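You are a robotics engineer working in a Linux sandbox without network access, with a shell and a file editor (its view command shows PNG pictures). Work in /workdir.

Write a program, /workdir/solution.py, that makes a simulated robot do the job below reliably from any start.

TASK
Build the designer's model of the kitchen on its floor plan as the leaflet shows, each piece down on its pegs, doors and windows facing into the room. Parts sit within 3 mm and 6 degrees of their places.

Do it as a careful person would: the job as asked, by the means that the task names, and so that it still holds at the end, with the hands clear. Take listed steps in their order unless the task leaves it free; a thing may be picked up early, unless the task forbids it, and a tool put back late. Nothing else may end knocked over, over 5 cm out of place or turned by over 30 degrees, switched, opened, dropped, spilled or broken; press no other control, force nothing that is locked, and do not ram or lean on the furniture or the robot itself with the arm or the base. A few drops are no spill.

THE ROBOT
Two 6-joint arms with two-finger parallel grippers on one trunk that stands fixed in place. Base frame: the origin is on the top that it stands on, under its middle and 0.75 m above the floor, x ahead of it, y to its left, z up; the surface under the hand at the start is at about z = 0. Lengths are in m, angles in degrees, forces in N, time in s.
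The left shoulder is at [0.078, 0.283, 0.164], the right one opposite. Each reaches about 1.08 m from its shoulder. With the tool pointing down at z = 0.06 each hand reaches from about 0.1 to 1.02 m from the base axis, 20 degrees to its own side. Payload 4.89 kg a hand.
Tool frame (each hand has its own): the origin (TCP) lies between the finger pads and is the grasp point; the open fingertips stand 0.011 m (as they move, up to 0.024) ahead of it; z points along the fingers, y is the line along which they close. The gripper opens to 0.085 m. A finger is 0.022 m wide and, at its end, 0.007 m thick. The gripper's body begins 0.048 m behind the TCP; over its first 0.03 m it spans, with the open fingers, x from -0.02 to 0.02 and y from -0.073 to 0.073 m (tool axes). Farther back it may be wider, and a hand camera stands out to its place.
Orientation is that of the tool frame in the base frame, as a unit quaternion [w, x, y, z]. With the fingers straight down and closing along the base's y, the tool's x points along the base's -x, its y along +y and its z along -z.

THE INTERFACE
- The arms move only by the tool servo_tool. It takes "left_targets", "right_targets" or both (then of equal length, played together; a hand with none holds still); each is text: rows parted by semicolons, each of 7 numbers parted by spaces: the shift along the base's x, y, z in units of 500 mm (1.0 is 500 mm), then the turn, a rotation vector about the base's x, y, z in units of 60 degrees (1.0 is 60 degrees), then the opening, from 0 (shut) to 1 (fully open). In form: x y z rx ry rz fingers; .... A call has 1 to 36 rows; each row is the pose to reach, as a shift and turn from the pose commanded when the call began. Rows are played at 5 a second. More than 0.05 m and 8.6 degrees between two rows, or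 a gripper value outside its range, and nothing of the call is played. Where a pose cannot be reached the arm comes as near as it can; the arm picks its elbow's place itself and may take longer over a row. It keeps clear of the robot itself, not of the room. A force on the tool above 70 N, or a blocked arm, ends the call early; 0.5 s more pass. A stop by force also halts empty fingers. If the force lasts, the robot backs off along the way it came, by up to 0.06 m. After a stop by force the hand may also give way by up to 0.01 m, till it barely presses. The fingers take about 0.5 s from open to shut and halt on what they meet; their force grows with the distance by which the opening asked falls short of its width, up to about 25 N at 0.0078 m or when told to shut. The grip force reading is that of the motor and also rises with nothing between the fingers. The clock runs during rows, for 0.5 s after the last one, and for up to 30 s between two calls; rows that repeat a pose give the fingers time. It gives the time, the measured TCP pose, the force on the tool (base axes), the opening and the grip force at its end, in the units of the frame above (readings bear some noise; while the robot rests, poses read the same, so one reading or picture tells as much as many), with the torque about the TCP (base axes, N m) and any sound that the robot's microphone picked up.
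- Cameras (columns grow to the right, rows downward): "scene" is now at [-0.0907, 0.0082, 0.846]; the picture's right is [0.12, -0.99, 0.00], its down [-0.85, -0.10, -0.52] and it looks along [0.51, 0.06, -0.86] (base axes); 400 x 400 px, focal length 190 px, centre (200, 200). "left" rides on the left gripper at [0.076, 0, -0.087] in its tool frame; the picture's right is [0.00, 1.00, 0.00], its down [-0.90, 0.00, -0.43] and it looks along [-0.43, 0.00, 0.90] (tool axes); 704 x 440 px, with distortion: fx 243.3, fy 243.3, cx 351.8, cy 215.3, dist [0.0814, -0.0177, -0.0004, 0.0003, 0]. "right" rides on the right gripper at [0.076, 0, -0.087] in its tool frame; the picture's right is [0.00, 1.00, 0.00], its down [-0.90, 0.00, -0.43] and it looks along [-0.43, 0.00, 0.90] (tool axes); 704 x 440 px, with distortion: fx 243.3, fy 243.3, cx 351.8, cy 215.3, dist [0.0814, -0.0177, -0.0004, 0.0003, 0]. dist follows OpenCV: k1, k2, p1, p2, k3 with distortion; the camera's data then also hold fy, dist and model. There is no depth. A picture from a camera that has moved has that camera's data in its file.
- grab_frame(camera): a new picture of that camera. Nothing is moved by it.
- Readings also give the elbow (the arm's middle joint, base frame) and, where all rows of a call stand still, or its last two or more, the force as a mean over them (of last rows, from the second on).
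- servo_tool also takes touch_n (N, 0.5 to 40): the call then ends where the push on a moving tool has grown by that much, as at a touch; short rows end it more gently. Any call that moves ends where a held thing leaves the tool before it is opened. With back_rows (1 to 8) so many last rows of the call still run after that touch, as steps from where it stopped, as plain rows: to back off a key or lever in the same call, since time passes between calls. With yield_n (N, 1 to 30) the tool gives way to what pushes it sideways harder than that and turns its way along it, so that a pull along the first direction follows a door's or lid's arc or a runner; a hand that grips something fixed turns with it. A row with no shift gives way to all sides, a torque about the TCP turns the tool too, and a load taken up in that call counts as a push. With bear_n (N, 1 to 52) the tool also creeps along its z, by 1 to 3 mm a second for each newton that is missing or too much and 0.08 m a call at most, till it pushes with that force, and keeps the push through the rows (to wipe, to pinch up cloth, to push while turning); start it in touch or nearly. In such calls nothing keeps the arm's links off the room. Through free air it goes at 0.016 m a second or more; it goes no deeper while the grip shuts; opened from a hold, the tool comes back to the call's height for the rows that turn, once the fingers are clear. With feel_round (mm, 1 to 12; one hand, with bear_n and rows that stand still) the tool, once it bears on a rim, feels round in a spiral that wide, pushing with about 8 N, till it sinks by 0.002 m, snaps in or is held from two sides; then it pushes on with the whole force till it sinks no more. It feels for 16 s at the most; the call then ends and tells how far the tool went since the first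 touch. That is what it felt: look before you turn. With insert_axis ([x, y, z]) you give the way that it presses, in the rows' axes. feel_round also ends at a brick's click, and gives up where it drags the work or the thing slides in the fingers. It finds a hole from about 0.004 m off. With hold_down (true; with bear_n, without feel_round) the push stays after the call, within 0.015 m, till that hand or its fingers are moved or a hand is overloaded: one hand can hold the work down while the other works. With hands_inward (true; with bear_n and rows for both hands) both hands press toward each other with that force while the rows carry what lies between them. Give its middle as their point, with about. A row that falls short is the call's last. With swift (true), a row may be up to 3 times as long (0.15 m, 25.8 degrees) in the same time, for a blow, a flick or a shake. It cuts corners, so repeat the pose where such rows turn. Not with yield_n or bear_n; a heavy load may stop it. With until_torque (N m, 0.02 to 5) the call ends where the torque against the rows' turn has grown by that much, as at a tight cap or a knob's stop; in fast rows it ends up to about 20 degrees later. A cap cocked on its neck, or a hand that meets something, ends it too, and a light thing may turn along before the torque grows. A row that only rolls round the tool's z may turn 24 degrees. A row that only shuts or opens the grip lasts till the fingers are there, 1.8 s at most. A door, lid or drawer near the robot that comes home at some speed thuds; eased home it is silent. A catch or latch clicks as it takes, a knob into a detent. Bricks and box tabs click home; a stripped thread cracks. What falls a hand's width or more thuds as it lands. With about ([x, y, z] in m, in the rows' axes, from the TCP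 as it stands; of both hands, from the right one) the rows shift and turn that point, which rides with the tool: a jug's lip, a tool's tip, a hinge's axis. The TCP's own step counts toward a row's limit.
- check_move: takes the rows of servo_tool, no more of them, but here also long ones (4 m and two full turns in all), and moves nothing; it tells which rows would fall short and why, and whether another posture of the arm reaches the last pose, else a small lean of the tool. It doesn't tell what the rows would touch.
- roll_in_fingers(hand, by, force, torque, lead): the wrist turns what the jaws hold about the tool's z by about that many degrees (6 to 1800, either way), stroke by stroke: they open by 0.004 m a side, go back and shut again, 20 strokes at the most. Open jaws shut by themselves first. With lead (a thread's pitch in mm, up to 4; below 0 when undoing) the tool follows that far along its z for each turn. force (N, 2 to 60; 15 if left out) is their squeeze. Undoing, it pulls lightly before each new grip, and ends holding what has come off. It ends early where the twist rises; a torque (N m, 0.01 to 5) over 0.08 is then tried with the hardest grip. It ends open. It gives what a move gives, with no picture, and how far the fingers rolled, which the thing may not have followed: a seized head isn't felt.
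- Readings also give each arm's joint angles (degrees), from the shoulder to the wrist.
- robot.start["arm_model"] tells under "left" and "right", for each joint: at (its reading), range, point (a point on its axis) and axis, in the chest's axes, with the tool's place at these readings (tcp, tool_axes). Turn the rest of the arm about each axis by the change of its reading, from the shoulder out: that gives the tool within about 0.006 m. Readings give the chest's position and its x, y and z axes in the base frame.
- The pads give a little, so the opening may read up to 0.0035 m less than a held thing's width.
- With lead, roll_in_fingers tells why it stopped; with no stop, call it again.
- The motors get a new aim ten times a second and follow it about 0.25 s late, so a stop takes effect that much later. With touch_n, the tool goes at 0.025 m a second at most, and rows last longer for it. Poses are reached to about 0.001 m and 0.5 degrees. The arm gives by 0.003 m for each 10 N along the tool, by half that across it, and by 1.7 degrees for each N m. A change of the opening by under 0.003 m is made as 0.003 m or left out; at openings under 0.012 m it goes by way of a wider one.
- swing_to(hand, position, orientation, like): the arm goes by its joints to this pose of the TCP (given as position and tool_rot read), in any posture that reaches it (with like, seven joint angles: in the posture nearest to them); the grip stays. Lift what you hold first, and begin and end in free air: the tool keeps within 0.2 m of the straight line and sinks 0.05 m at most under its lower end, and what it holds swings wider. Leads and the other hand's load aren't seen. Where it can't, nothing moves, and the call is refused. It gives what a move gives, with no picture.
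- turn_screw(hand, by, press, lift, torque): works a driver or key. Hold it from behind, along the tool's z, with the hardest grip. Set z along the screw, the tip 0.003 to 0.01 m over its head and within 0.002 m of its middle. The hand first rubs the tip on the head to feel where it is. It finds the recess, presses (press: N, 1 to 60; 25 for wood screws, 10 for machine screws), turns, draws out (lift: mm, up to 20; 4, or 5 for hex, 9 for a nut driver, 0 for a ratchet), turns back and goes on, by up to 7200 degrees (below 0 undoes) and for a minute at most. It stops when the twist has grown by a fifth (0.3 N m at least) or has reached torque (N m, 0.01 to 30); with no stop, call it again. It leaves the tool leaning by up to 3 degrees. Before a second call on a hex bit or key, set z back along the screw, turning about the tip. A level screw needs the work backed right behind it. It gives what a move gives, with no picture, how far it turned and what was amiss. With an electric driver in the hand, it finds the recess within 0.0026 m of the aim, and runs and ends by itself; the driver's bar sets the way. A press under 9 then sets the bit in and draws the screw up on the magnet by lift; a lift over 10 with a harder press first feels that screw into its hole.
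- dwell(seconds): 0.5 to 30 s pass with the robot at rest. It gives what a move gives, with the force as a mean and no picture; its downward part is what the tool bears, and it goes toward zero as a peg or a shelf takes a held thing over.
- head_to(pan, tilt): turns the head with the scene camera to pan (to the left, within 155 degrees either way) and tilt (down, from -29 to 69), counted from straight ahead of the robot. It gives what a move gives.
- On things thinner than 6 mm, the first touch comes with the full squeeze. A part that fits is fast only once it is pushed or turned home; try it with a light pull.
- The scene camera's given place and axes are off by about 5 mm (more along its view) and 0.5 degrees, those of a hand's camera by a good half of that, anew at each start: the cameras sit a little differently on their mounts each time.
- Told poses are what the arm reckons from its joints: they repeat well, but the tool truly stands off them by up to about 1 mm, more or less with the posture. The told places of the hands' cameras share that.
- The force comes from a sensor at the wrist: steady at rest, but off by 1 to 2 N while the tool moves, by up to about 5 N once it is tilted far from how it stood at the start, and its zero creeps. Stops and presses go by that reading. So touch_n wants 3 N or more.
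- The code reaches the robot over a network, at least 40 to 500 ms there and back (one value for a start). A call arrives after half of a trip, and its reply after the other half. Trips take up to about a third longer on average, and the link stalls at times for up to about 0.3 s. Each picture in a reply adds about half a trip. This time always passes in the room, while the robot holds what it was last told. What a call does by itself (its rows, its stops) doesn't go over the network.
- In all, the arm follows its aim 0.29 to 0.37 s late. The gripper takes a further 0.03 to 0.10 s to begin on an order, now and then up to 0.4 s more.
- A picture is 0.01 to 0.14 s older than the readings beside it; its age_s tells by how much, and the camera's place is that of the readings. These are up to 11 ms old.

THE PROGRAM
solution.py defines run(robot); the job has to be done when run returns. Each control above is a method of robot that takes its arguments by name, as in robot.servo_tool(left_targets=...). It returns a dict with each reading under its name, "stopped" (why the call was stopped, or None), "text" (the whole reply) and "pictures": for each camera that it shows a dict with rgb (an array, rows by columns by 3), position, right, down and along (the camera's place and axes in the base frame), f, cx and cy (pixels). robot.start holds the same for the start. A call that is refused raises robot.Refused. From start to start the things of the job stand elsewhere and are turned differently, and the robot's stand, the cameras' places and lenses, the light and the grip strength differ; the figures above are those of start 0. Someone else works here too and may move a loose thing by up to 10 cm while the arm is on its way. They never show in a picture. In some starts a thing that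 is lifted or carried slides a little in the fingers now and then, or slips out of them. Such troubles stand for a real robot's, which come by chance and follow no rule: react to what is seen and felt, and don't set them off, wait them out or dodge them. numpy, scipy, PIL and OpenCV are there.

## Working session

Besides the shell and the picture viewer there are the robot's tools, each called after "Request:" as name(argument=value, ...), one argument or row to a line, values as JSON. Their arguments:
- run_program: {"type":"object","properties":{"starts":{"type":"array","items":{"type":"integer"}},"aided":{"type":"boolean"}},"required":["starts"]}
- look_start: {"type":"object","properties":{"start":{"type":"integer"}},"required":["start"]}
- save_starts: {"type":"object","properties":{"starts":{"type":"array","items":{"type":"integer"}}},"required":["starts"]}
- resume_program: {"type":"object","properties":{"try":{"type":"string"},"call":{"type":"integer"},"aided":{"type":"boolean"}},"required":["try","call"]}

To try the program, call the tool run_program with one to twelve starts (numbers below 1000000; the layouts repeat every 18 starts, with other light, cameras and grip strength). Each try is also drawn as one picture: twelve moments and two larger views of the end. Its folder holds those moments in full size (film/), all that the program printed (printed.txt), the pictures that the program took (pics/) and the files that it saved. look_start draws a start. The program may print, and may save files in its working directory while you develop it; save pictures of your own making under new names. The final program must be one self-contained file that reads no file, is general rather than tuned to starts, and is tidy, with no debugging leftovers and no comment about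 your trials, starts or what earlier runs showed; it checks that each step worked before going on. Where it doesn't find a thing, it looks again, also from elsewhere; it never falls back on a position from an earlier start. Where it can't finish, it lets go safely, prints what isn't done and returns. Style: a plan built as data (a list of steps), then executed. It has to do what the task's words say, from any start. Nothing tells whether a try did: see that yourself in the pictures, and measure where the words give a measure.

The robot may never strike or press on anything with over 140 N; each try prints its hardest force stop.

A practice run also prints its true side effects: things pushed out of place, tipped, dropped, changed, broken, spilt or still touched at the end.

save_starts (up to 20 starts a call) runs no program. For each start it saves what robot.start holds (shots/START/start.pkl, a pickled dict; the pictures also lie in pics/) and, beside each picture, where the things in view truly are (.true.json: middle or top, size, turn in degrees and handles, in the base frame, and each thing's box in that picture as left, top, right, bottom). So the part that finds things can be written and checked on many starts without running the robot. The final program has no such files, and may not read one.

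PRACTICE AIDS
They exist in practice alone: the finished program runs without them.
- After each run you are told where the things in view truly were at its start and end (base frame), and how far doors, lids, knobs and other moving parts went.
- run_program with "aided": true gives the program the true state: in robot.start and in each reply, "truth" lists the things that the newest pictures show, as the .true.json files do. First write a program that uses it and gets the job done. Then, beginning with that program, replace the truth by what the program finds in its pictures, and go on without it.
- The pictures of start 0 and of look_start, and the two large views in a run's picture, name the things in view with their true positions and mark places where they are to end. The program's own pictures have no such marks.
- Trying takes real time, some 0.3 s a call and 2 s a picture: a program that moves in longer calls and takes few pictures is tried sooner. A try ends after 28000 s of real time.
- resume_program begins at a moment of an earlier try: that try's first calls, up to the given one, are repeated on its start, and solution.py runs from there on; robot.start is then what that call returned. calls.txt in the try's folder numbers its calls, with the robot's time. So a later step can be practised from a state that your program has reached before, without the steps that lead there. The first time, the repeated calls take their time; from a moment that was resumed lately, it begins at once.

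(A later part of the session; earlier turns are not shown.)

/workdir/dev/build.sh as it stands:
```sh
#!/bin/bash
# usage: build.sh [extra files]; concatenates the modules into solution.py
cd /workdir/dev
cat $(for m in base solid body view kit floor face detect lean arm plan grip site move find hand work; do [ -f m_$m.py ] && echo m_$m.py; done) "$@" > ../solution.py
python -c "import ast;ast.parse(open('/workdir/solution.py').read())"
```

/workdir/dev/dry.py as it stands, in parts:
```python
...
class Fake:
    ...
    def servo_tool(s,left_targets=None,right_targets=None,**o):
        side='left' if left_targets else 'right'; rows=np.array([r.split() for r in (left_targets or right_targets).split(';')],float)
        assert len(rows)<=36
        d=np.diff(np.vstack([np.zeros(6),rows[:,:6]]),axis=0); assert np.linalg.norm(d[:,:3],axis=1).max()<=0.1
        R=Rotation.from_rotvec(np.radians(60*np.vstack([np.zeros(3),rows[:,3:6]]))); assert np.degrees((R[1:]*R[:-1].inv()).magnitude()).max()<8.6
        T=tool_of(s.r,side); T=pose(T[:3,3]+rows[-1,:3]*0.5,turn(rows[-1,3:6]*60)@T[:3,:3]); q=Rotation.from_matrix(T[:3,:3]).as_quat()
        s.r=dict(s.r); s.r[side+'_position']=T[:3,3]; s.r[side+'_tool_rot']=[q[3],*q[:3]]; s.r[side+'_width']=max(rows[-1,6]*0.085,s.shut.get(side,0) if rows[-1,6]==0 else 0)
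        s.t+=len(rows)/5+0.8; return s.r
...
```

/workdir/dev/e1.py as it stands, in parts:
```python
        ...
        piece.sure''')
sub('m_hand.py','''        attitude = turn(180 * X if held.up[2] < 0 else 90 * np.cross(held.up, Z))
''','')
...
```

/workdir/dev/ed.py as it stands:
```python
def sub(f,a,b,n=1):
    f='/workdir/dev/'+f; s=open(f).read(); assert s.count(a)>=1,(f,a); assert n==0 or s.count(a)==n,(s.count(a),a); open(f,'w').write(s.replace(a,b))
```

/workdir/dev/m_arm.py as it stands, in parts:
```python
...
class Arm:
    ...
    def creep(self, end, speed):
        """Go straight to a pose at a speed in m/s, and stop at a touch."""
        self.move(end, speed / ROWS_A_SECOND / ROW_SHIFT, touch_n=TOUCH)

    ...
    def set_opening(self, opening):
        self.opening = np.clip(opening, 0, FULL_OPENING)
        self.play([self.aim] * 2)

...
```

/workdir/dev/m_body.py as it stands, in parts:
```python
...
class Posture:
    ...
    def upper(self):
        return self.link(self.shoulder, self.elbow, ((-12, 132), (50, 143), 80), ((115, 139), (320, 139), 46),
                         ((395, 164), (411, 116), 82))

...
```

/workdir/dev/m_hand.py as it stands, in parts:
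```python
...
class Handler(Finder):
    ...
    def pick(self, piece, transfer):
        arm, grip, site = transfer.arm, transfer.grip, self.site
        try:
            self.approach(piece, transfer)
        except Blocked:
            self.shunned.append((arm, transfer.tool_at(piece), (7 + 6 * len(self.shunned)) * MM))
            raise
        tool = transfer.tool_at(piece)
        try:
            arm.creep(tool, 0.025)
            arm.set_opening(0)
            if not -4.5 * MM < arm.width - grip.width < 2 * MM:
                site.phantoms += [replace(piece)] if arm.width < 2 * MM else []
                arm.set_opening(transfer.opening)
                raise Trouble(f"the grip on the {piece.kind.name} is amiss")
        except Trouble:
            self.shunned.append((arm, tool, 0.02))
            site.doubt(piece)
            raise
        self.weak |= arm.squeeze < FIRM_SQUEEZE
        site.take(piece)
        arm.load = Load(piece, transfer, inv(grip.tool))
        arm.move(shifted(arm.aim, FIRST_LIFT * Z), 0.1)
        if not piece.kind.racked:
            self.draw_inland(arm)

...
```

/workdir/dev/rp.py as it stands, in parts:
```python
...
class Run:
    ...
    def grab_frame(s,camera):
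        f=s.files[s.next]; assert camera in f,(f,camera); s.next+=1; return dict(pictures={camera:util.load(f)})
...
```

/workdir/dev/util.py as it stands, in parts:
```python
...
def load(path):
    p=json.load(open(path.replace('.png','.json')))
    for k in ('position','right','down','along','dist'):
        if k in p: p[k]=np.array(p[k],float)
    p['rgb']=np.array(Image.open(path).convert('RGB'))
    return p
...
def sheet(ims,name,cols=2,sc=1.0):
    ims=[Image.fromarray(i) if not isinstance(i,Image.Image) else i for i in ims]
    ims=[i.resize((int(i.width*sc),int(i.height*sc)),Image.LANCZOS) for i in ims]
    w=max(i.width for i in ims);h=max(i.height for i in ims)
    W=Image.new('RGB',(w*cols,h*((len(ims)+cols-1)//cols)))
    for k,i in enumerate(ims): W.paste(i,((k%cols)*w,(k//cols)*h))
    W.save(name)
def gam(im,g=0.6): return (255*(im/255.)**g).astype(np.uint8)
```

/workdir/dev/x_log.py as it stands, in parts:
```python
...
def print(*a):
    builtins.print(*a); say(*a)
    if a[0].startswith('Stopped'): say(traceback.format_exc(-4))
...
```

View /workdir/o.png

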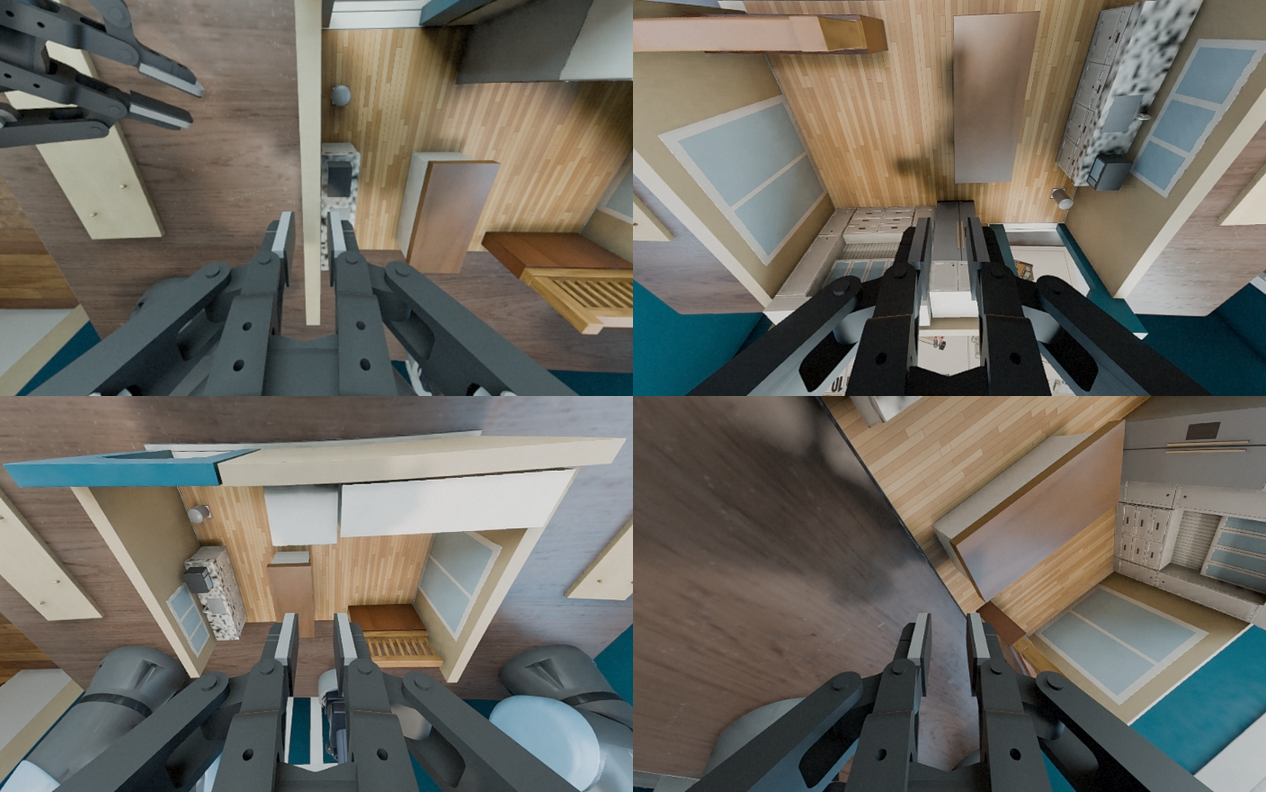

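```bash
cd /workdir; cat > dev/a5.py <<'EOF'
import sys,glob,os,json,numpy as np
run=sys.argv[1]
C=[l.split() for l in open(f'/workdir/runs/{run}/calls.txt')]
fs=[f for f in sorted(glob.glob(f'/workdir/runs/{run}/pics/*.json'),key=lambda f:int(os.path.basename(f).split('_')[0])) if not os.path.basename(f).startswith('000') and 'true' not in f]
k=0; t=0; toks=[]
for n,tt,_,name in C:
    d=float(tt)-t; t=float(tt)
    if name=='grab_frame':
        p=json.load(open(fs[k])); toks.append((n,'P',os.path.basename(fs[k])[:-5],np.round(p['position'],2).tolist())); k+=1
    else: toks.append((n,'C' if name=='check_move' else 'S',d,t))
for i,x in enumerate(toks):
    if x[1]=='C' and all(y[1]=='S' for y in toks[i+1:i+4]):
        p=[y for y in toks[:i] if y[1]=='P'][-1]; j=i+1; ds=[]
        while toks[j][1]=='S': ds.append('%.1f'%toks[j][2]); j+=1
        print(x[0],'%.0f'%x[3],p[2],p[3],' '.join(ds))
if len(sys.argv)>2: print(' '.join((x[2].split('_')[1][0].upper()+'%d'%(x[3][2]*100) if x[1]=='P' else '\nC'+x[0] if x[1]=='C' else '%.1f'%x[2]) for x in toks[45:]))
EOF
python dev/a5.py 044_start318 v
```

```text
52 180 063_right [0.41, -0.29, 0.19] 3.8 1.5 2.2 1.8 1.8 7.7 1.1 4.6 2.3
86 245 102_left [0.59, 0.24, 0.23] 3.7 1.3 2.4 1.7 1.7 2.3 7.9 2.3 1.9 4.6 2.3
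131 329 153_right [0.31, -0.13, 0.19] 4.5 1.3 2.3 1.8 2.2 3.1 1.1 4.6 2.3
176 411 202_left [0.45, 0.36, 0.16] 3.3 0.9 2.2 1.2 2.6 5.7 4.6 2.1
213 475 241_right [0.25, -0.11, 0.26] 3.3 2.0 2.3 1.9 2.7 3.5 5.2 1.9 3.5
253 558 284_right [0.25, -0.28, 0.18] 3.3 1.5 2.3 1.7 2.6 5.8 5.8 3.9
290 628 323_right [0.49, -0.39, 0.26] 3.5 1.3 2.4 2.5 2.2 8.0 1.7 5.3 1.7 1.7
349 760 386_left [0.28, -0.28, 0.14] 2.5 1.3 2.3 1.9 2.2 7.9 8.0 0.9 4.1 5.8 3.9
385 841 424_right [0.62, -0.42, 0.19] 3.3 1.3 2.6 1.1 1.9 2.7 8.0 1.7 2.1 8.0 2.1
453 991 495_left [0.31, 0.26, 0.17] 3.1 1.9 2.1 2.1 1.9 7.9 6.8 1.1 3.5 2.3
489 1069 532_left [0.45, 0.25, 0.17] 3.3 1.9 2.1 1.7 1.9 7.9 6.3 6.6 2.5
546 1182 591_right [0.52, -0.15, 0.18] 3.4 1.3 2.1 1.8 7.9 5.3 1.1
573 1250 619_right [0.54, -0.31, 0.18] 3.3 1.3 2.0 1.7 2.3 8.0 5.1 5.4 2.1
614 1330 661_right [0.24, 0.26, 0.14] 2.5 1.3 2.0 1.7 2.2 5.6 1.1 3.3 2.5
649 1393 697_left [0.4, 0.25, 0.15] 2.9 1.3 2.1 1.9 2.4 7.9 6.5 1.2 6.5 2.4
694 1484 743_right [0.27, -0.15, 0.15] 2.9 1.3 2.1 1.1 2.4 7.2 2.1 6.0 2.3
736 1594 787_right [0.2, -0.38, 0.2] 3.6 1.3 2.0 2.7 7.9 2.1 2.3
763 1656 814_right [0.25, -0.23, 0.16] 2.7 1.3 1.9 1.2 2.2 7.9 2.1 5.0 2.1
796 1749 848_left [0.21, 0.49, 0.28] 2.3 1.3 2.0 2.3 4.7 8.0 5.7 3.9 1.9
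840 1841 893_left [0.42, 0.45, 0.28] 3.3 1.3 2.1 1.9 4.2 8.0 5.7 4.6 2.1
878 1922 932_right [0.45, -0.39, 0.26] 3.3 1.3 2.0 2.1 4.8 8.0 8.0 7.9 7.9 8.0 7.9 3.9 12.9 1.7 3.5
924 2066 979_right [0.45, -0.44, 0.25] 3.3 1.3 2.0 2.2 5.2 7.9 8.1 7.9 8.0 7.9 7.9 3.9 2.7 5.0 2.5
33.8 5.1 R30 2.4 R19 1.8 
C52 3.8 1.5 2.2 1.8 1.8 7.7 1.1 4.6 2.3 R18 L19 1.6 2.3 R16 L19 2.1 1.9 1.6 1.5 1.9 R15 L19 1.8 2.1 R21 6.5 3.7 2.0 3.1 L30 2.2 L23 1.8 
C86 3.7 1.3 2.4 1.7 1.7 2.3 7.9 2.3 1.9 4.6 2.3 L25 R19 2.4 2.7 L22 R19 1.5 1.5 L21 R19 1.5 1.9 1.3 1.5 1.9 1.8 L21 R19 2.1 1.9 L25 3.1 3.7 2.0 4.5 1.9 R12 4.6 4.2 R30 2.3 R19 1.8 
C131 4.5 1.3 2.3 1.8 2.2 3.1 1.1 4.6 2.3 R21 L20 1.5 2.3 R19 L20 1.5 1.9 1.3 1.7 R19 L20 2.1 2.1 1.3 1.5 1.9 R18 L20 1.7 2.0 R23 3.6 3.7 1.8 6.6 1.3 1.9 L12 5.7 4.9 L30 2.4 L16 1.6 
C176 3.3 0.9 2.2 1.2 2.6 5.7 4.6 2.1 L26 R25 1.5 2.5 L24 R25 2.1 1.9 1.5 1.5 1.9 L23 R25 1.7 1.9 L28 3.5 3.7 1.2 2.7 2.1 R13 4.7 2.1 R30 1.5 R26 1.5 
C213 3.3 2.0 2.3 1.9 2.7 3.5 5.2 1.9 3.5 R37 L18 2.2 3.5 R32 L18 3.1 6.7 R24 L18 1.6 1.9 1.5 1.5 1.9 R23 L18 1.6 1.9 R28 10.1 1.7 3.3 2.1 1.2 3.5 R30 2.8 R18 1.7 
C253 3.3 1.5 2.3 1.7 2.6 5.8 5.8 3.9 R28 L22 1.6 2.9 R24 L22 2.4 1.5 R23 L22 2.2 1.9 1.5 1.5 1.9 R23 L22 2.7 2.0 R27 9.4 2.1 1.1 2.8 R30 1.7 R26 1.7 
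C290 3.5 1.3 2.4 2.5 2.2 8.0 1.7 5.3 1.7 1.7 R36 L18 1.4 6.4 R24 L18 2.0 1.5 R23 L18 1.3 2.0 1.5 1.5 1.9 1.6 R22 L18 2.0 2.2 R28 8.2 2.1 1.9 2.9 2.1 1.3 2.7 2.1 R12 3.6 5.5 1.5 2.2 R15 3.8 5.7 3.3 2.1 R9 6.3 6.0 5.4 1.3 L30 2.4 L14 1.6 
C349 2.5 1.3 2.3 1.9 2.2 7.9 8.0 0.9 4.1 5.8 3.9 L28 R25 2.1 2.9 L27 R25 2.4 1.9 1.5 1.5 2.0 L26 R25 2.5 1.8 L28 5.5 3.7 2.0 5.3 R30 2.2 R19 1.5 
C385 3.3 1.3 2.6 1.1 1.9 2.7 8.0 1.7 2.1 8.0 2.1 R19 L20 2.2 2.4 R17 L20 1.4 2.0 1.5 1.5 2.0 1.5 R16 L20 2.8 2.0 R21 7.9 3.8 1.9 1.8 5.6 2.7 L30 2.3 L17 3.4 2.3 1.9 L13 3.7 4.3 1.9 L19 3.4 3.7 1.9 L13 3.1 4.9 1.9 L19 3.5 3.1 1.9 L11 3.1 3.9 1.9 L11 5.8 2.9 L30 2.6 L17 1.9 
C453 3.1 1.9 2.1 2.1 1.9 7.9 6.8 1.1 3.5 2.3 L18 R19 2.2 2.8 L16 R19 2.5 1.9 1.5 1.5 1.9 L15 R19 2.4 1.9 L19 7.2 2.9 2.3 5.1 3.7 L30 2.2 L17 1.6 
C489 3.3 1.9 2.1 1.7 1.9 7.9 6.3 6.6 2.5 L18 R16 2.3 2.5 L16 R16 2.2 1.7 1.5 1.6 1.7 L16 R16 1.5 2.1 1.5 1.6 1.7 L16 R16 1.5 2.1 1.3 1.7 L16 R16 2.1 2.1 1.5 1.5 2.0 1.5 L15 R16 2.9 2.0 L19 11.2 5.2 1.5 2.1 5.5 3.5 R30 2.2 R18 1.4 
C546 3.4 1.3 2.1 1.8 7.9 5.3 1.1 R16 1.3 5.4 1.3 2.0 2.5 2.3 1.9 R17 3.0 6.5 1.9 R17 5.6 5.7 R30 2.6 R18 1.7 
C573 3.3 1.3 2.0 1.7 2.3 8.0 5.1 5.4 2.1 R24 L23 3.4 2.3 R23 L23 2.4 1.9 1.6 1.7 R23 L23 2.4 2.1 1.5 1.5 1.9 R22 L23 2.7 1.9 R26 3.9 4.5 1.2 5.2 1.5 R30 2.4 R14 1.4 
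C614 2.5 1.3 2.0 1.7 2.2 5.6 1.1 3.3 2.5 R20 L19 2.1 2.5 R18 L19 2.2 1.9 1.3 1.5 1.9 R17 L19 2.3 1.8 R20 4.2 5.1 1.5 1.8 4.9 L30 2.4 L15 1.4 
C649 2.9 1.3 2.1 1.9 2.4 7.9 6.5 1.2 6.5 2.4 L21 R19 2.3 2.5 L18 R19 2.2 1.9 1.5 1.6 1.7 L18 R19 1.4 2.2 1.3 1.5 1.9 1.5 L17 R19 1.7 1.9 L21 4.0 5.2 1.6 2.1 5.5 3.5 R30 2.4 R15 1.5 
C694 2.9 1.3 2.1 1.1 2.4 7.2 2.1 6.0 2.3 R16 L17 2.1 2.1 R14 L17 2.1 1.9 1.5 1.5 1.9 R13 L17 2.0 2.0 R17 3.6 5.8 2.0 4.5 2.1 R15 32.2 3.9 R33 2.0 R27 1.5 
C732 4.3 R20 1.8 
C736 3.6 1.3 2.0 2.7 7.9 2.1 2.3 R17 1.4 5.2 1.3 2.7 2.5 2.5 1.9 R18 2.9 4.1 1.9 R18 4.2 5.2 R31 2.4 R16 1.4 
C763 2.7 1.3 1.9 1.2 2.2 7.9 2.1 5.0 2.1 R22 L22 2.0 2.1 R21 L22 5.4 1.5 1.3 1.5 2.0 R21 L22 2.4 1.7 R24 32.4 4.3 1.8 4.5 1.1 L28 1.4 
C796 2.3 1.3 2.0 2.3 4.7 8.0 5.7 3.9 1.9 L45 R23 2.4 7.9 1.2 L28 R23 2.5 1.5 L27 R23 1.7 1.9 1.5 1.7 L27 R23 1.6 2.1 1.5 1.5 1.9 L26 R23 1.8 1.7 L28 9.2 1.2 5.1 3.7 1.1 L28 1.4 
C840 3.3 1.3 2.1 1.9 4.2 8.0 5.7 4.6 2.1 L39 R21 1.5 6.5 L26 R21 2.2 1.6 L25 R21 1.6 1.9 1.6 1.5 1.9 L24 R21 1.7 1.9 L28 8.5 3.7 1.9 4.7 R30 1.5 R26 1.6 
C878 3.3 1.3 2.0 2.1 4.8 8.0 8.0 7.9 7.9 8.0 7.9 3.9 12.9 1.7 3.5 R40 L25 1.9 7.7 R24 L25 3.0 1.5 R24 L25 2.3 2.1 1.5 1.5 1.9 R23 L25 2.2 2.0 R27 10.5 3.7 1.3 5.1 4.9 1.9 R30 2.0 R25 1.5 
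C924 3.3 1.3 2.0 2.2 5.2 7.9 8.1 7.9 8.0 7.9 7.9 3.9 2.7 5.0 2.5 R34 L19 1.7 6.0 R23 L19 2.7 1.6 R22 L19 1.5 1.9 1.5 1.6 1.9 1.5 R21 L19 2.5 2.0 R26 3.7 5.1 1.5 2.0 4.3 1.1 L26 2.6 5.5 1.5 L32 4.5 1.9 L19 4.5 5.0
```

```bash
cd /workdir; cp solution.py /tmp/final044.py; cat > solution.py <<'EOF'
def run(robot):
    print(robot.start["stopped"]); print(robot.start["text"][:900])
    robot.grab_frame(camera="left")
EOF
```

```text
(no output)
```

Request:
resume_program(
  try="044_start318",
  call=178,
)

```text
start 318: the program ran to its end; ended at 416 s after 1 calls; force stops 1, the hardest at 70 N; side effects: km over is still touched; picture: runs/045_start318/film.png
truly, at the start (base frame, m): model floor middle [0.346, 0.054, 0.013], turned -88.0 degrees; model drawer chest middle [0.456, -0.232, 0.028], turned 49.0 degrees; model beadboard niche middle [0.338, -0.202, 0.017], turned -69.0 degrees; model china cupboard middle [0.326, -0.283, 0.024], turned 177.0 degrees; model pantry middle [0.507, -0.32, 0.066], turned 78.0 degrees; model pantry middle [0.254, -0.182, 0.066], turned -88.0 degrees; model crown molding middle [0.199, -0.28, 0.006], turned 3.0 degrees; model fridge middle [0.595, 0.313, 0.052], turned 88.0 degrees; model fridge cupboard middle [0.529, 0.362, 0.016], turned 6.0 degrees; model island base middle [0.332, 0.348, 0.025], turned -172.0 degrees; model island top middle [0.236, 0.333, 0.005], turned 2.0 degrees; model sink unit middle [0.459, 0.325, 0.024], turned 177.0 degrees; model sink counter middle [0.395, 0.33, 0.012], turned -179.0 degrees; model hutch wall middle [0.339, 0.499, 0.078], turned 3.0 degrees; model arch middle [0.341, 0.449, 0.078], turned 3.0 degrees; model patio door wall middle [0.377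, -0.384, 0.071], turned -93.0 degrees
truly, at the end (base frame, m): model floor middle [0.346, 0.054, 0.013], turned -88.0 degrees; model drawer chest middle [0.444, -0.033, 0.048], turned -89.0 degrees; model beadboard niche middle [0.451, -0.032, 0.087], turned -88.0 degrees; model china cupboard middle [0.326, -0.283, 0.024], turned 177.0 degrees; model pantry middle [0.507, -0.32, 0.066], turned 78.0 degrees; model pantry middle [0.254, -0.182, 0.066], turned -88.0 degrees; model crown molding middle [0.199, -0.28, 0.006], turned 3.0 degrees; model fridge middle [0.436, 0.063, 0.072], turned -88.0 degrees; model fridge cupboard middle [0.529, 0.361, 0.016], turned 6.0 degrees; model island base middle [0.332, 0.348, 0.025], turned -172.0 degrees; model island top middle [0.236, 0.333, 0.005], turned 2.0 degrees; model sink unit middle [0.459, 0.325, 0.024], turned 177.0 degrees; model sink counter middle [0.395, 0.33, 0.012], turned -179.0 degrees; model pedal bin middle [0.264, -0.224, 0.012], turned 41.0 degrees; model arch middle [0.341, 0.449, 0.078], turned 3.0 degrees; model patio door wall middle [0.377, -0.384, 0.071], turned -93.0 degrees
stopped in row 1 (left hand): the force on the tool passed its limit at 70 N (the readings are from after the stop); the commanded pose is now the measured one
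time: 415.3
left_position: [0.5292, 0.3613, 0.0249]
left_tool_rot: [-0.001, -0.048, 0.999, 0.003]
left_contact_force: [0.2, 0.0, 0.9]
left_mean force: [-0.82, 0.05, 3.23]
left_torque: [0.0, 0.02, 0.02]
left_width: 0.042
left_gripper_force: 20.8
left_joint angles: [-9.1, 15.1, 0.0, 126.5, 141.5, 90.4, -3.7]
left_elbow: [0.1711, 0.4309, 0.5741]
right_position: [0.44, -0.4198, 0.3196]
right_tool_rot: [0.001, 0.001, 1.0, 0.0]
right_contact_force: [-0.3, -0.2, -0.6]
right_mean force: [-0.09, 0.15, -0.33]
right_torque: [0.02, -0.03, 0.0]
right_width: 0.0264
right_gripper_force: 0.0
right_joint angles: [-20.6, -18.8, 0.0, 109.5, 90.8, 90.0, -20.6]
right_elbow: [-0.0659, -0.365, 0.566]
left joints allow a turn about the tool's z of: [170.0, -170.0]
chest position: [0.0002, -0.0001, 0.1641]
chest axes: [[1.0, 0.0, 0.0], [0.0, 1.0, 0.0], [0.0, 0.0, 1.0]]
head pan, tilt: [5.2, 64.7]
stops so far: 1
```

```bash
cd /workdir; cp solution.py /tmp/peek.py; cp /tmp/final044.py solution.py; d=$(ls -d runs/045*); ls $d $d/pics; python - <<'EOF'
import sys,glob; sys.path.insert(0,'dev')
from util import *
f=sorted(glob.glob('runs/045*/pics/*left.png'))[-1]
sheet([gam(load(g)['rgb'],0.7) for g in ('runs/044_start318/pics/202_left.png',f)],'/workdir/o.png',2,1)
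EOF
```

```text
runs/045_start318:
calls.txt
film
film.png
pics
printed.txt
solution.py

runs/045_start318/pics:
208_left.json
208_left.png
```

View /workdir/o.png

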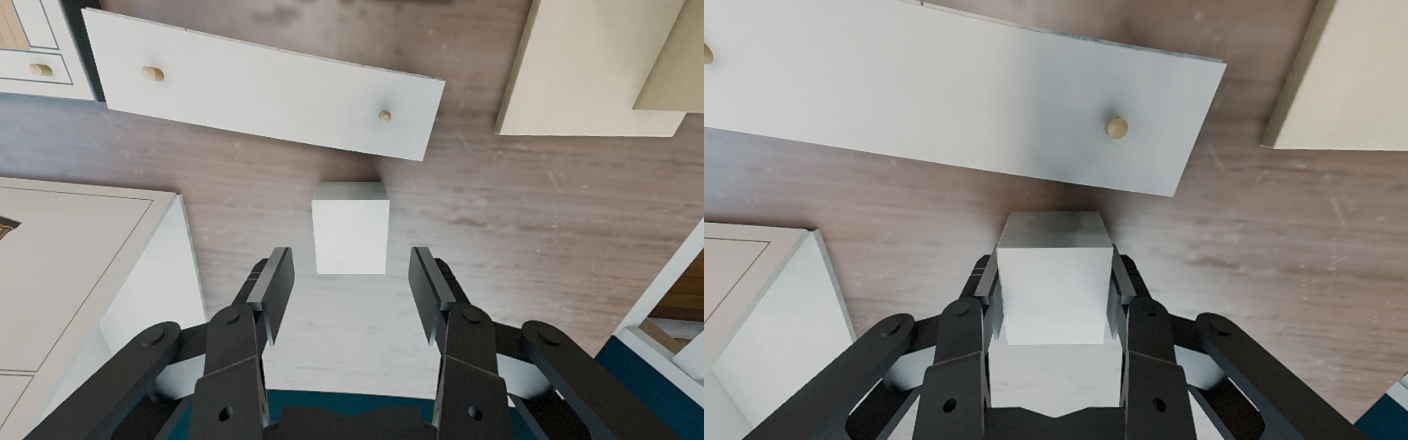

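```bash
cd /workdir; cat > solution.py <<'EOF'
def run(robot):
    def to(w, dz=0, dy=0, **k):
        r = robot.servo_tool(left_targets="; ".join([f"0 {dy/500} {dz/500} 0 0 0 {w/85}"] * 2), **k)
        return "%s t%.1f w%.1f g%.0f f%s m%s" % ((r["stopped"] or "-")[29:90], r["time"], r["left_width"] * 1000, r["left_gripper_force"], r["left_contact_force"][2], r.get("left_mean force", [0] * 3)[2])
    for dy in (0, 0.8, -0.8, 0):
        to(58, dy=dy); print("fast", to(0))
    for dy in (0, 0.8, -0.8, 0):
        to(58, dy=dy); print("two ", to(42), "|", to(0))
EOF
```

```text
(no output)
```

Request:
resume_program(
  try="044_start318",
  call=178,
)

```text
start 318: the program ran to its end; ended at 443 s after 20 calls; force stops 1, the hardest at 70 N; side effects: km over is still touched; picture: runs/046_start318/film.png
truly, at the start (base frame, m): model floor middle [0.346, 0.054, 0.013], turned -88.0 degrees; model drawer chest middle [0.456, -0.232, 0.028], turned 49.0 degrees; model beadboard niche middle [0.338, -0.202, 0.017], turned -69.0 degrees; model china cupboard middle [0.326, -0.283, 0.024], turned 177.0 degrees; model pantry middle [0.507, -0.32, 0.066], turned 78.0 degrees; model pantry middle [0.254, -0.182, 0.066], turned -88.0 degrees; model crown molding middle [0.199, -0.28, 0.006], turned 3.0 degrees; model fridge middle [0.595, 0.313, 0.052], turned 88.0 degrees; model fridge cupboard middle [0.529, 0.362, 0.016], turned 6.0 degrees; model island base middle [0.332, 0.348, 0.025], turned -172.0 degrees; model island top middle [0.236, 0.333, 0.005], turned 2.0 degrees; model sink unit middle [0.459, 0.325, 0.024], turned 177.0 degrees; model sink counter middle [0.395, 0.33, 0.012], turned -179.0 degrees; model hutch wall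 middle [0.339, 0.499, 0.078], turned 3.0 degrees; model arch middle [0.341, 0.449, 0.078], turned 3.0 degrees; model patio door wall middle [0.377, -0.384, 0.071], turned -93.0 degrees
truly, at the end (base frame, m): model floor middle [0.346, 0.054, 0.013], turned -88.0 degrees; model drawer chest middle [0.444, -0.033, 0.048], turned -89.0 degrees; model beadboard niche middle [0.451, -0.032, 0.087], turned -88.0 degrees; model china cupboard middle [0.326, -0.283, 0.024], turned 177.0 degrees; model pantry middle [0.507, -0.32, 0.066], turned 78.0 degrees; model pantry middle [0.254, -0.182, 0.066], turned -88.0 degrees; model crown molding middle [0.199, -0.28, 0.006], turned 3.0 degrees; model fridge middle [0.436, 0.063, 0.072], turned -88.0 degrees; model fridge cupboard middle [0.529, 0.362, 0.016], turned 6.0 degrees; model island base middle [0.332, 0.348, 0.025], turned -172.0 degrees; model island top middle [0.236, 0.333, 0.005], turned 2.0 degrees; model sink unit middle [0.459, 0.325, 0.024], turned 177.0 degrees; model sink counter middle [0.395, 0.33, 0.012], turned -179.0 degrees; model pedal bin middle [0.264, -0.224, 0.012], turned 41.0 degrees; model arch middle [0.341, 0.449, 0.078], turned 3.0 degrees; model patio door wall middle [0.377, -0.384, 0.071], turned -93.0 degrees
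fast  t418.6 w42.0 g21 f0.5 m0.4
fast  t421.2 w42.0 g20 f0.4 m0.59
fast  t424.1 w42.0 g21 f0.3 m0.26
fast  t427.3 w42.0 g21 f0.3 m0.13
two   t429.9 w42.3 g0 f0.1 m-0.01 |  t431.2 w42.0 g21 f0.0 m0.09
two   t433.8 w42.3 g0 f-0.1 m-0.12 |  t435.1 w42.0 g21 f0.4 m0.06
two   t437.8 w42.3 g0 f0.0 m0.1 |  t439.1 w42.0 g21 f0.3 m0.17
two   t441.7 w42.3 g0 f0.0 m0.03 |  t443.0 w42.0 g21 f0.3 m0.2
```

```bash
cd /workdir; cp /tmp/final044.py solution.py
```

```text
(no output)
```

```bash
cd /workdir/dev; python - <<'EOF'
from ed import sub
sub('m_hand.py','''            arm.creep(tool, 0.025)
            arm.set_opening(0)
''','''            arm.creep(tool, 0.025)
            arm.set_opening(grip.width)      # the pads meet the piece gently before they squeeze
            arm.set_opening(0)
''')
EOF
cd /workdir; dev/build.sh; python - <<'EOF'
import ast,re,collections
s=open('solution.py').read(); t=ast.parse(s)
words=collections.Counter(re.findall(r'[A-Za-z_]\w*',s))
names=set()
for n in ast.walk(t):
    if isinstance(n,(ast.FunctionDef,ast.ClassDef)): names.add(n.name)
    if isinstance(n,ast.Name) and isinstance(n.ctx,ast.Store): names.add(n.id)
    if isinstance(n,ast.Attribute) and isinstance(n.ctx,ast.Store): names.add(n.attr)
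    if isinstance(n,ast.alias): names.add((n.asname or n.name).split('.')[0])
print('once:',[n for n in names if words[n]<2])
import builtins
args={a.arg for n in ast.walk(t) if isinstance(n,ast.arguments) for a in n.args+n.kwonlyargs+[x for x in (n.vararg,n.kwarg) if x]}
print('undefined:',{n.id for n in ast.walk(t) if isinstance(n,ast.Name)}-names-args-set(dir(builtins)))
print('longest',max(map(len,s.splitlines())))
EOF
grep -n -E "open\(|pickle|print\(|sleep|truth|TODO" solution.py; grep -n "#" solution.py | grep -v -- "-----" | cut -c1-170; cat dev/m_face.py dev/m_lean.py | grep '"""' | cut -c1-170
```

```text
once: ['__len__', '__getitem__']
undefined: {'reason', 'trouble'}
longest 136
766:    def footprint(self):
2649:                print(f"The {step.kind.name} isn't down on its pegs.")
2704:                print(f"Trouble: {trouble}.")
2731:        print(f"Stopped: {reason}.")
2735:    print(f"Not in place: {', '.join(undone)}." if undone else "The kitchen is built.")
21:# Geometry.  A pose is a 4 x 4 matrix; lengths are in m and angles in degrees.
178:# The robot's shape
293:# Pictures, and fitting the edges of a known shape to them
378:# Sorts of edges: a body's; the rim of a bright, flat area; an inked line round such an area.  The last
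379:# two run counter-clockwise.  In a blurred picture an inked line shows some pixels to its bright side,
380:# and any other edge some to its dark side for each unit of log contrast.
391:    bulges: np.ndarray       # on a round side its normal, for it shows as an edge only to a grazing look
466:    blur: np.ndarray         # how each of the two blur shifts bears on each sample
547:    index: np.ndarray        # the outline's samples that should show,
548:    hits: np.ndarray         # whether each was found in place,
549:    axes: np.ndarray         # and along which of the shape's axes its edge runs
550:    closeness: float         # like the share, but with near misses counting for less
648:# The kit and the plan, in mm.  The floor plan's frame lies under the plate's middle, with x to the
649:# right and y to the back wall; a piece's frame lies under its middle and, once built, has those axes.
676:    front: tuple = None      # the side with doors or windows
677:    marks: tuple = ()        # the dark knobs, seams and panes on that side
678:    parts: tuple = ()        # its blocks, if it is more than one plain block
679:    fittings: tuple = ()     # what else stands out from it
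680:    lip: float = 0.0         # how far its top juts out on the near side
681:    lopsided: bool = False   # it has no doors, but its pegs or else its shape tell which way round it goes
682:    speckled: bool = None    # whether it is, where that alone tells it from another kind
684:    racked: bool = False     # it comes standing on a peg strip
757:    number: int              # the leaflet's; steps of one number may come in any order
799:# The floor plan and the leaflet
878:# Telling a piece's sides apart by its doors, pegs and holes
1000:# Finding the pieces
1011:    share: float = 0.0       # how much of its outline the pictures bore out
1012:    sure: bool = False       # whether it is known to be there
1013:    level: bool = True       # whether it rests flat on the table or on its strip
1014:    tumbled: bool = False    # whether it may have any side up
1015:    faced: bool = False      # whether its pose is known to be the right one of those that look alike
1178:# Finding a piece that leans any way at all, by trying very many poses
1185:# For each round of the search: the blur in pixels, and how many poses are kept.
1252:# An arm: its moves and its camera
1277:        self.barred = []         # the poses that it has failed to get to
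1278:        self.top_pace = 1.0      # which falls once it has run into something
1400:# Room to move in: clear poses, ways and places to look from
1403:# The table, and the walls and chairs round it.
1566:# Grips
1573:# How far the open pads stand off the piece, how far the fingers keep from other things, and the cost of that.
1575:# How far the hand keeps from the robot itself, which may refuse the smaller gaps, and the cost of that.
1585:    contact: np.ndarray      # the middle of the area that the pads touch
1586:    spread: float            # that area's mean radius
1587:    shallow: float           # how much less of a slide it would stand than the deepest grip
1643:    turn: np.ndarray         # which of the piece's equal poses the grip counts from
1743:# What stands on the table
1749:# The part of the table that lies well inside its edges, counted from the back of the leaflet's stand.
1767:        self.doubtful = []       # weak finds, which may be worth a closer look
1768:        self.phantoms = []       # finds that a closer look proved false
1769:        self.lost = []           # pieces that have gone from where they were
1770:        self.alarms = []         # the kinds that seemed to have moved, and from where
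1771:        self.suspects = set()    # the built steps whose pieces may have left their places
1772:        self.searches = 0        # how many spots have been searched since a piece was last built in
1989:# Getting about with two arms
2071:# Looking
2222:# Taking pieces and putting them down
2228:# The heights over its place at which a load must meet less than one force, and by which it must meet the other.
2231:# Where the pushes aim beside the place, in mm; before each group the load is looked at anew from higher up.
2242:    hold: np.ndarray         # the piece's pose in the tool's frame
2243:    faced: bool = False      # whether it has been seen to be held the right way round
2285:        self.shunned = []        # the grips that have failed: the arm, the tool's pose and how far to keep from it
2286:        self.restaged = []       # the pieces that have been moved to a better place
2287:        self.weak = False        # whether the grip is too weak to hold a wall by its end
2342:            arm.set_opening(grip.width)      # the pads meet the piece gently before they squeeze
2563:# Carrying out the plan
    """What is left of a face's picture without its shading."""
    """One side of a kind of piece, with marks (x, y, width, height in mm about its middle) of a tint."""
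        """The face as a view shows it, in log colours; which cells show; the cells to a pixel along each axis."""
        """Above zero if the view shows the marks on the face, below if it shows that they aren't there."""
    """A kind's underside with its holes, its top if it has pegs, and its front if it has one."""
    """The poses that a piece may have, given only the room that it takes."""
    """The points, with their normals, that a look has to show to tell which way round a piece lies."""
    """How much a piece's outline speaks for each of its fitted poses; a lip shows only if the side under it does."""
    """Give a piece the likeliest of its lookalike poses, and note whether the views leave a doubt."""
    """The rows and columns of an array's cells that are nearest to some places."""
    """For each slant, how far each pixel is from a straight edge that runs about that way and isn't a known outline's."""
    """How much of each box's edges the views show within a blur."""
    """Where a piece of a kind may be, resting in any way on the table and on things."""
```

```bash
cd /workdir; mkdir -p dev/old/v047; cp dev/m_*.py dev/old/v047/; cp solution.py /tmp/final047.py; md5sum solution.py
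```

```text
f3478f6678c5f579d0cb0e680d921e7f  solution.py
```

Request:
run_program(
  starts=[302,308,310,313],
)

```text
start 302: the program ran to its end; ended at 2192 s after 963 calls; force stops 0; side effects: none; picture: runs/047_start302/film.png
truly, at the start (base frame, m): model floor middle [0.361, 0.057, 0.013], turned -94.0 degrees; model drawer chest middle [0.335, -0.201, 0.028], turned -33.0 degrees; model beadboard niche middle [0.604, -0.3, 0.017], turned -13.0 degrees; model china cupboard middle [0.414, -0.221, 0.024], turned -102.0 degrees; model pantry middle [0.155, -0.311, 0.066], turned 130.0 degrees; model pantry middle [0.619, -0.228, 0.066], turned -97.0 degrees; model crown molding middle [0.223, -0.243, 0.006], turned 103.0 degrees; model fridge middle [0.561, 0.416, 0.052], turned 87.0 degrees; model fridge cupboard middle [0.588, 0.348, 0.016], turned 177.0 degrees; model island base middle [0.32, 0.33, 0.025], turned -178.0 degrees; model sink unit middle [0.467, 0.378, 0.024], turned -173.0 degrees; model sink counter middle [0.388, 0.334, 0.012], turned -175.0 degrees; model microwave middle [0.439, -0.3, 0.009], turned 18.0 degrees; model hutch wall middle [0.261, 0.509, 0.078], turned 10.0 degrees; model arch middle [0.27, 0.459, 0.078], turned 10.0 degrees; model patio door wall middle [0.372, -0.393, 0.071], turned -94.0 degrees
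truly, at the end (base frame, m): model floor middle [0.361, 0.057, 0.013], turned -94.0 degrees; model drawer chest middle [0.451, -0.039, 0.048], turned -94.0 degrees; model china cupboard middle [0.456, -0.039, 0.121], turned -94.0 degrees; model pantry middle [0.447, -0.093, 0.086], turned -94.0 degrees; model pantry middle [0.454, 0.016, 0.086], turned -93.0 degrees; model crown molding middle [0.451, -0.038, 0.151], turned -94.0 degrees; model fridge middle [0.452, 0.057, 0.072], turned -94.0 degrees; model fridge cupboard middle [0.452, 0.057, 0.134], turned -93.0 degrees; model island base middle [0.308, 0.093, 0.045], turned -94.0 degrees; model island top middle [0.309, 0.094, 0.068], turned 86.0 degrees; model sink unit middle [0.319, 0.201, 0.044], turned -94.0 degrees; model sink counter middle [0.319, 0.2, 0.073], turned -94.0 degrees; model microwave middle [0.367, 0.2, 0.08], turned -94.0 degrees; model pedal bin middle [0.431, 0.193, 0.032], turned -8.0 degrees; model hutch wall middle [0.476, -0.01, 0.09], turned -94.0 degrees; model arch middle [0.487, 0.163, 0.09], turned -94.0 degrees
The kitchen is built.

start 308: the program ran to its end; ended at 2371 s after 1039 calls; force stops 0; side effects: none; picture: runs/047_start308/film.png
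truly, at the start (base frame, m): model floor middle [0.35, 0.058, 0.013], turned -94.0 degrees; model drawer chest middle [0.625, -0.249, 0.028], turned -155.0 degrees; model beadboard niche middle [0.263, -0.283, 0.017], turned -50.0 degrees; model china cupboard middle [0.389, -0.202, 0.024], turned 70.0 degrees; model pantry middle [0.253, 0.151, 0.034], turned -173.0 degrees; model pantry middle [0.555, -0.447, 0.066], turned 98.0 degrees; model crown molding middle [0.272, -0.189, 0.006], turned -2.0 degrees; model fridge middle [0.601, 0.327, 0.052], turned -62.0 degrees; model fridge cupboard middle [0.513, 0.328, 0.016], turned 71.0 degrees; model island base middle [0.367, 0.336, 0.025], turned 93.0 degrees; model island top middle [0.196, 0.349, 0.005], turned -4.0 degrees; model sink unit middle [0.629, 0.447, 0.024], turned -180.0 degrees; model sink counter middle [0.448, 0.41, 0.012], turned 83.0 degrees; model microwave middle [0.403, -0.304, 0.009], turned -51.0 degrees; model hutch wall middle [0.319, 0.53, 0.078], turned -2.0 degrees; model arch middle [0.318, 0.48, 0.078], turned -2.0 degrees
truly, at the end (base frame, m): model floor middle [0.35, 0.058, 0.013], turned -94.0 degrees; model drawer chest middle [0.439, -0.038, 0.048], turned -94.0 degrees; model beadboard niche middle [0.446, -0.039, 0.087], turned -94.0 degrees; model china cupboard middle [0.444, -0.039, 0.121], turned -94.0 degrees; model pantry middle [0.442, 0.016, 0.086], turned -94.0 degrees; model pantry middle [0.435, -0.093, 0.086], turned -94.0 degrees; model crown molding middle [0.439, -0.038, 0.151], turned -94.0 degrees; model fridge middle [0.441, 0.057, 0.072], turned -94.0 degrees; model fridge cupboard middle [0.441, 0.057, 0.134], turned -94.0 degrees; model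 island base middle [0.297, 0.095, 0.045], turned -94.0 degrees; model island top middle [0.297, 0.095, 0.068], turned -94.0 degrees; model sink unit middle [0.309, 0.202, 0.044], turned -94.0 degrees; model sink counter middle [0.309, 0.202, 0.073], turned -94.0 degrees; model microwave middle [0.357, 0.2, 0.08], turned -94.0 degrees; model pedal bin middle [0.422, 0.193, 0.032], turned 85.0 degrees; model hutch wall middle [0.465, -0.01, 0.09], turned 86.0 degrees
Trouble: the hutch wall has tipped in the fingers.
The kitchen is built.

start 310: the program ran to its end; ended at 2522 s after 978 calls; force stops 0; side effects: none; picture: runs/047_start310/film.png
truly, at the start (base frame, m): model floor middle [0.362, 0.054, 0.013], turned -91.0 degrees; model drawer chest middle [0.138, -0.238, 0.028], turned -44.0 degrees; model beadboard niche middle [0.299, -0.186, 0.017], turned 90.0 degrees; model china cupboard middle [0.388, -0.244, 0.024], turned -60.0 degrees; model pantry middle [0.405, -0.318, 0.066], turned -75.0 degrees; model pantry middle [0.578, -0.265, 0.066], turned 138.0 degrees; model crown molding middle [0.253, -0.263, 0.006], turned -90.0 degrees; model fridge middle [0.632, 0.312, 0.052], turned 90.0 degrees; model fridge cupboard middle [0.626, 0.443, 0.016], turned 61.0 degrees; model island base middle [0.33, 0.361, 0.025], turned 178.0 degrees; model island top middle [0.195, 0.356, 0.005], turned -34.0 degrees; model sink unit middle [0.507, 0.328, 0.024], turned -122.0 degrees; model sink counter middle [0.403, 0.366, 0.012], turned 175.0 degrees; model microwave middle [0.569, -0.381, 0.009], turned -99.0 degrees; model pedal bin middle [0.3, -0.291, 0.012], turned -16.0 degrees; model hutch wall middle [0.442, 0.543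, 0.078], turned 2.0 degrees
truly, at the end (base frame, m): model floor middle [0.362, 0.054, 0.013], turned -91.0 degrees; model drawer chest middle [0.456, -0.037, 0.048], turned -91.0 degrees; model beadboard niche middle [0.464, -0.037, 0.087], turned -91.0 degrees; model china cupboard middle [0.462, -0.037, 0.121], turned -91.0 degrees; model pantry middle [0.457, 0.017, 0.086], turned -91.0 degrees; model pantry middle [0.455, -0.091, 0.086], turned -91.0 degrees; model crown molding middle [0.456, -0.037, 0.151], turned -91.0 degrees; model fridge middle [0.453, 0.059, 0.072], turned -91.0 degrees; model fridge cupboard middle [0.453, 0.058, 0.134], turned -91.0 degrees; model island base middle [0.308, 0.088, 0.045], turned -91.0 degrees; model island top middle [0.308, 0.088, 0.068], turned 89.0 degrees; model sink unit middle [0.314, 0.195, 0.044], turned -91.0 degrees; model sink counter middle [0.314, 0.195, 0.073], turned -91.0 degrees; model microwave middle [0.362, 0.196, 0.08], turned -91.0 degrees; model pedal bin middle [0.426, 0.193, 0.032], turned 103.0 degrees; model hutch wall middle [0.481, -0.007, 0.09], turned -91.0 degrees
Trouble: the island base has left the fingers.
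Trouble: the island top has left the fingers.
Trouble: the microwave isn't where it was.
The kitchen is built.

start 313: the program ran to its end; ended at 2000 s after 930 calls; force stops 0; side effects: none; picture: runs/047_start313/film.png
truly, at the start (base frame, m): model floor middle [0.368, 0.037, 0.013], turned -89.0 degrees; model drawer chest middle [0.301, -0.254, 0.028], turned -81.0 degrees; model beadboard niche middle [0.427, -0.17, 0.017], turned -2.0 degrees; model china cupboard middle [0.106, -0.171, 0.024], turned -83.0 degrees; model pantry middle [0.6, -0.321, 0.066], turned 12.0 degrees; model pantry middle [0.65, -0.215, 0.066], turned 167.0 degrees; model crown molding middle [0.188, -0.202, 0.006], turned -96.0 degrees; model fridge middle [0.62, 0.331, 0.052], turned 68.0 degrees; model fridge cupboard middle [0.543, 0.323, 0.016], turned -102.0 degrees; model island base middle [0.633, 0.448, 0.025], turned -59.0 degrees; model island top middle [0.257, 0.357, 0.005], turned -8.0 degrees; model sink unit middle [0.472, 0.31, 0.024], turned 176.0 degrees; model sink counter middle [0.332, 0.316, 0.012], turned 177.0 degrees; model microwave middle [0.4, -0.275, 0.009], turned 157.0 degrees; model pedal bin middle [0.469, -0.393, 0.012], turned 24.0 degrees; model hutch wall middle [0.345, 0.514, 0.078], turned 2.0 degrees
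truly, at the end (base frame, m): model floor middle [0.368, 0.037, 0.013], turned -89.0 degrees; model drawer chest middle [0.465, -0.051, 0.048], turned -89.0 degrees; model beadboard niche middle [0.472, -0.05, 0.087], turned -89.0 degrees; model china cupboard middle [0.47, -0.05, 0.121], turned -89.0 degrees; model pantry middle [0.466, -0.105, 0.086], turned -88.0 degrees; model pantry middle [0.464, 0.004, 0.086], turned -89.0 degrees; model crown molding middle [0.465, -0.05, 0.151], turned -89.0 degrees; model fridge middle [0.459, 0.045, 0.072], turned -88.0 degrees; model fridge cupboard middle [0.459, 0.045, 0.134], turned -88.0 degrees; model island base middle [0.312, 0.068, 0.045], turned -89.0 degrees; model island top middle [0.312, 0.068, 0.068], turned 91.0 degrees; model sink unit middle [0.313, 0.176, 0.044], turned -89.0 degrees; model sink counter middle [0.313, 0.176, 0.073], turned -89.0 degrees; model hutch wall middle [0.488, -0.02, 0.09], turned -89.0 degrees; model arch middle [0.484, 0.153, 0.09], turned -89.0 degrees; model patio door wall middle [0.366, -0.129, 0.083], turned -89.0 degrees
The kitchen is built.
```

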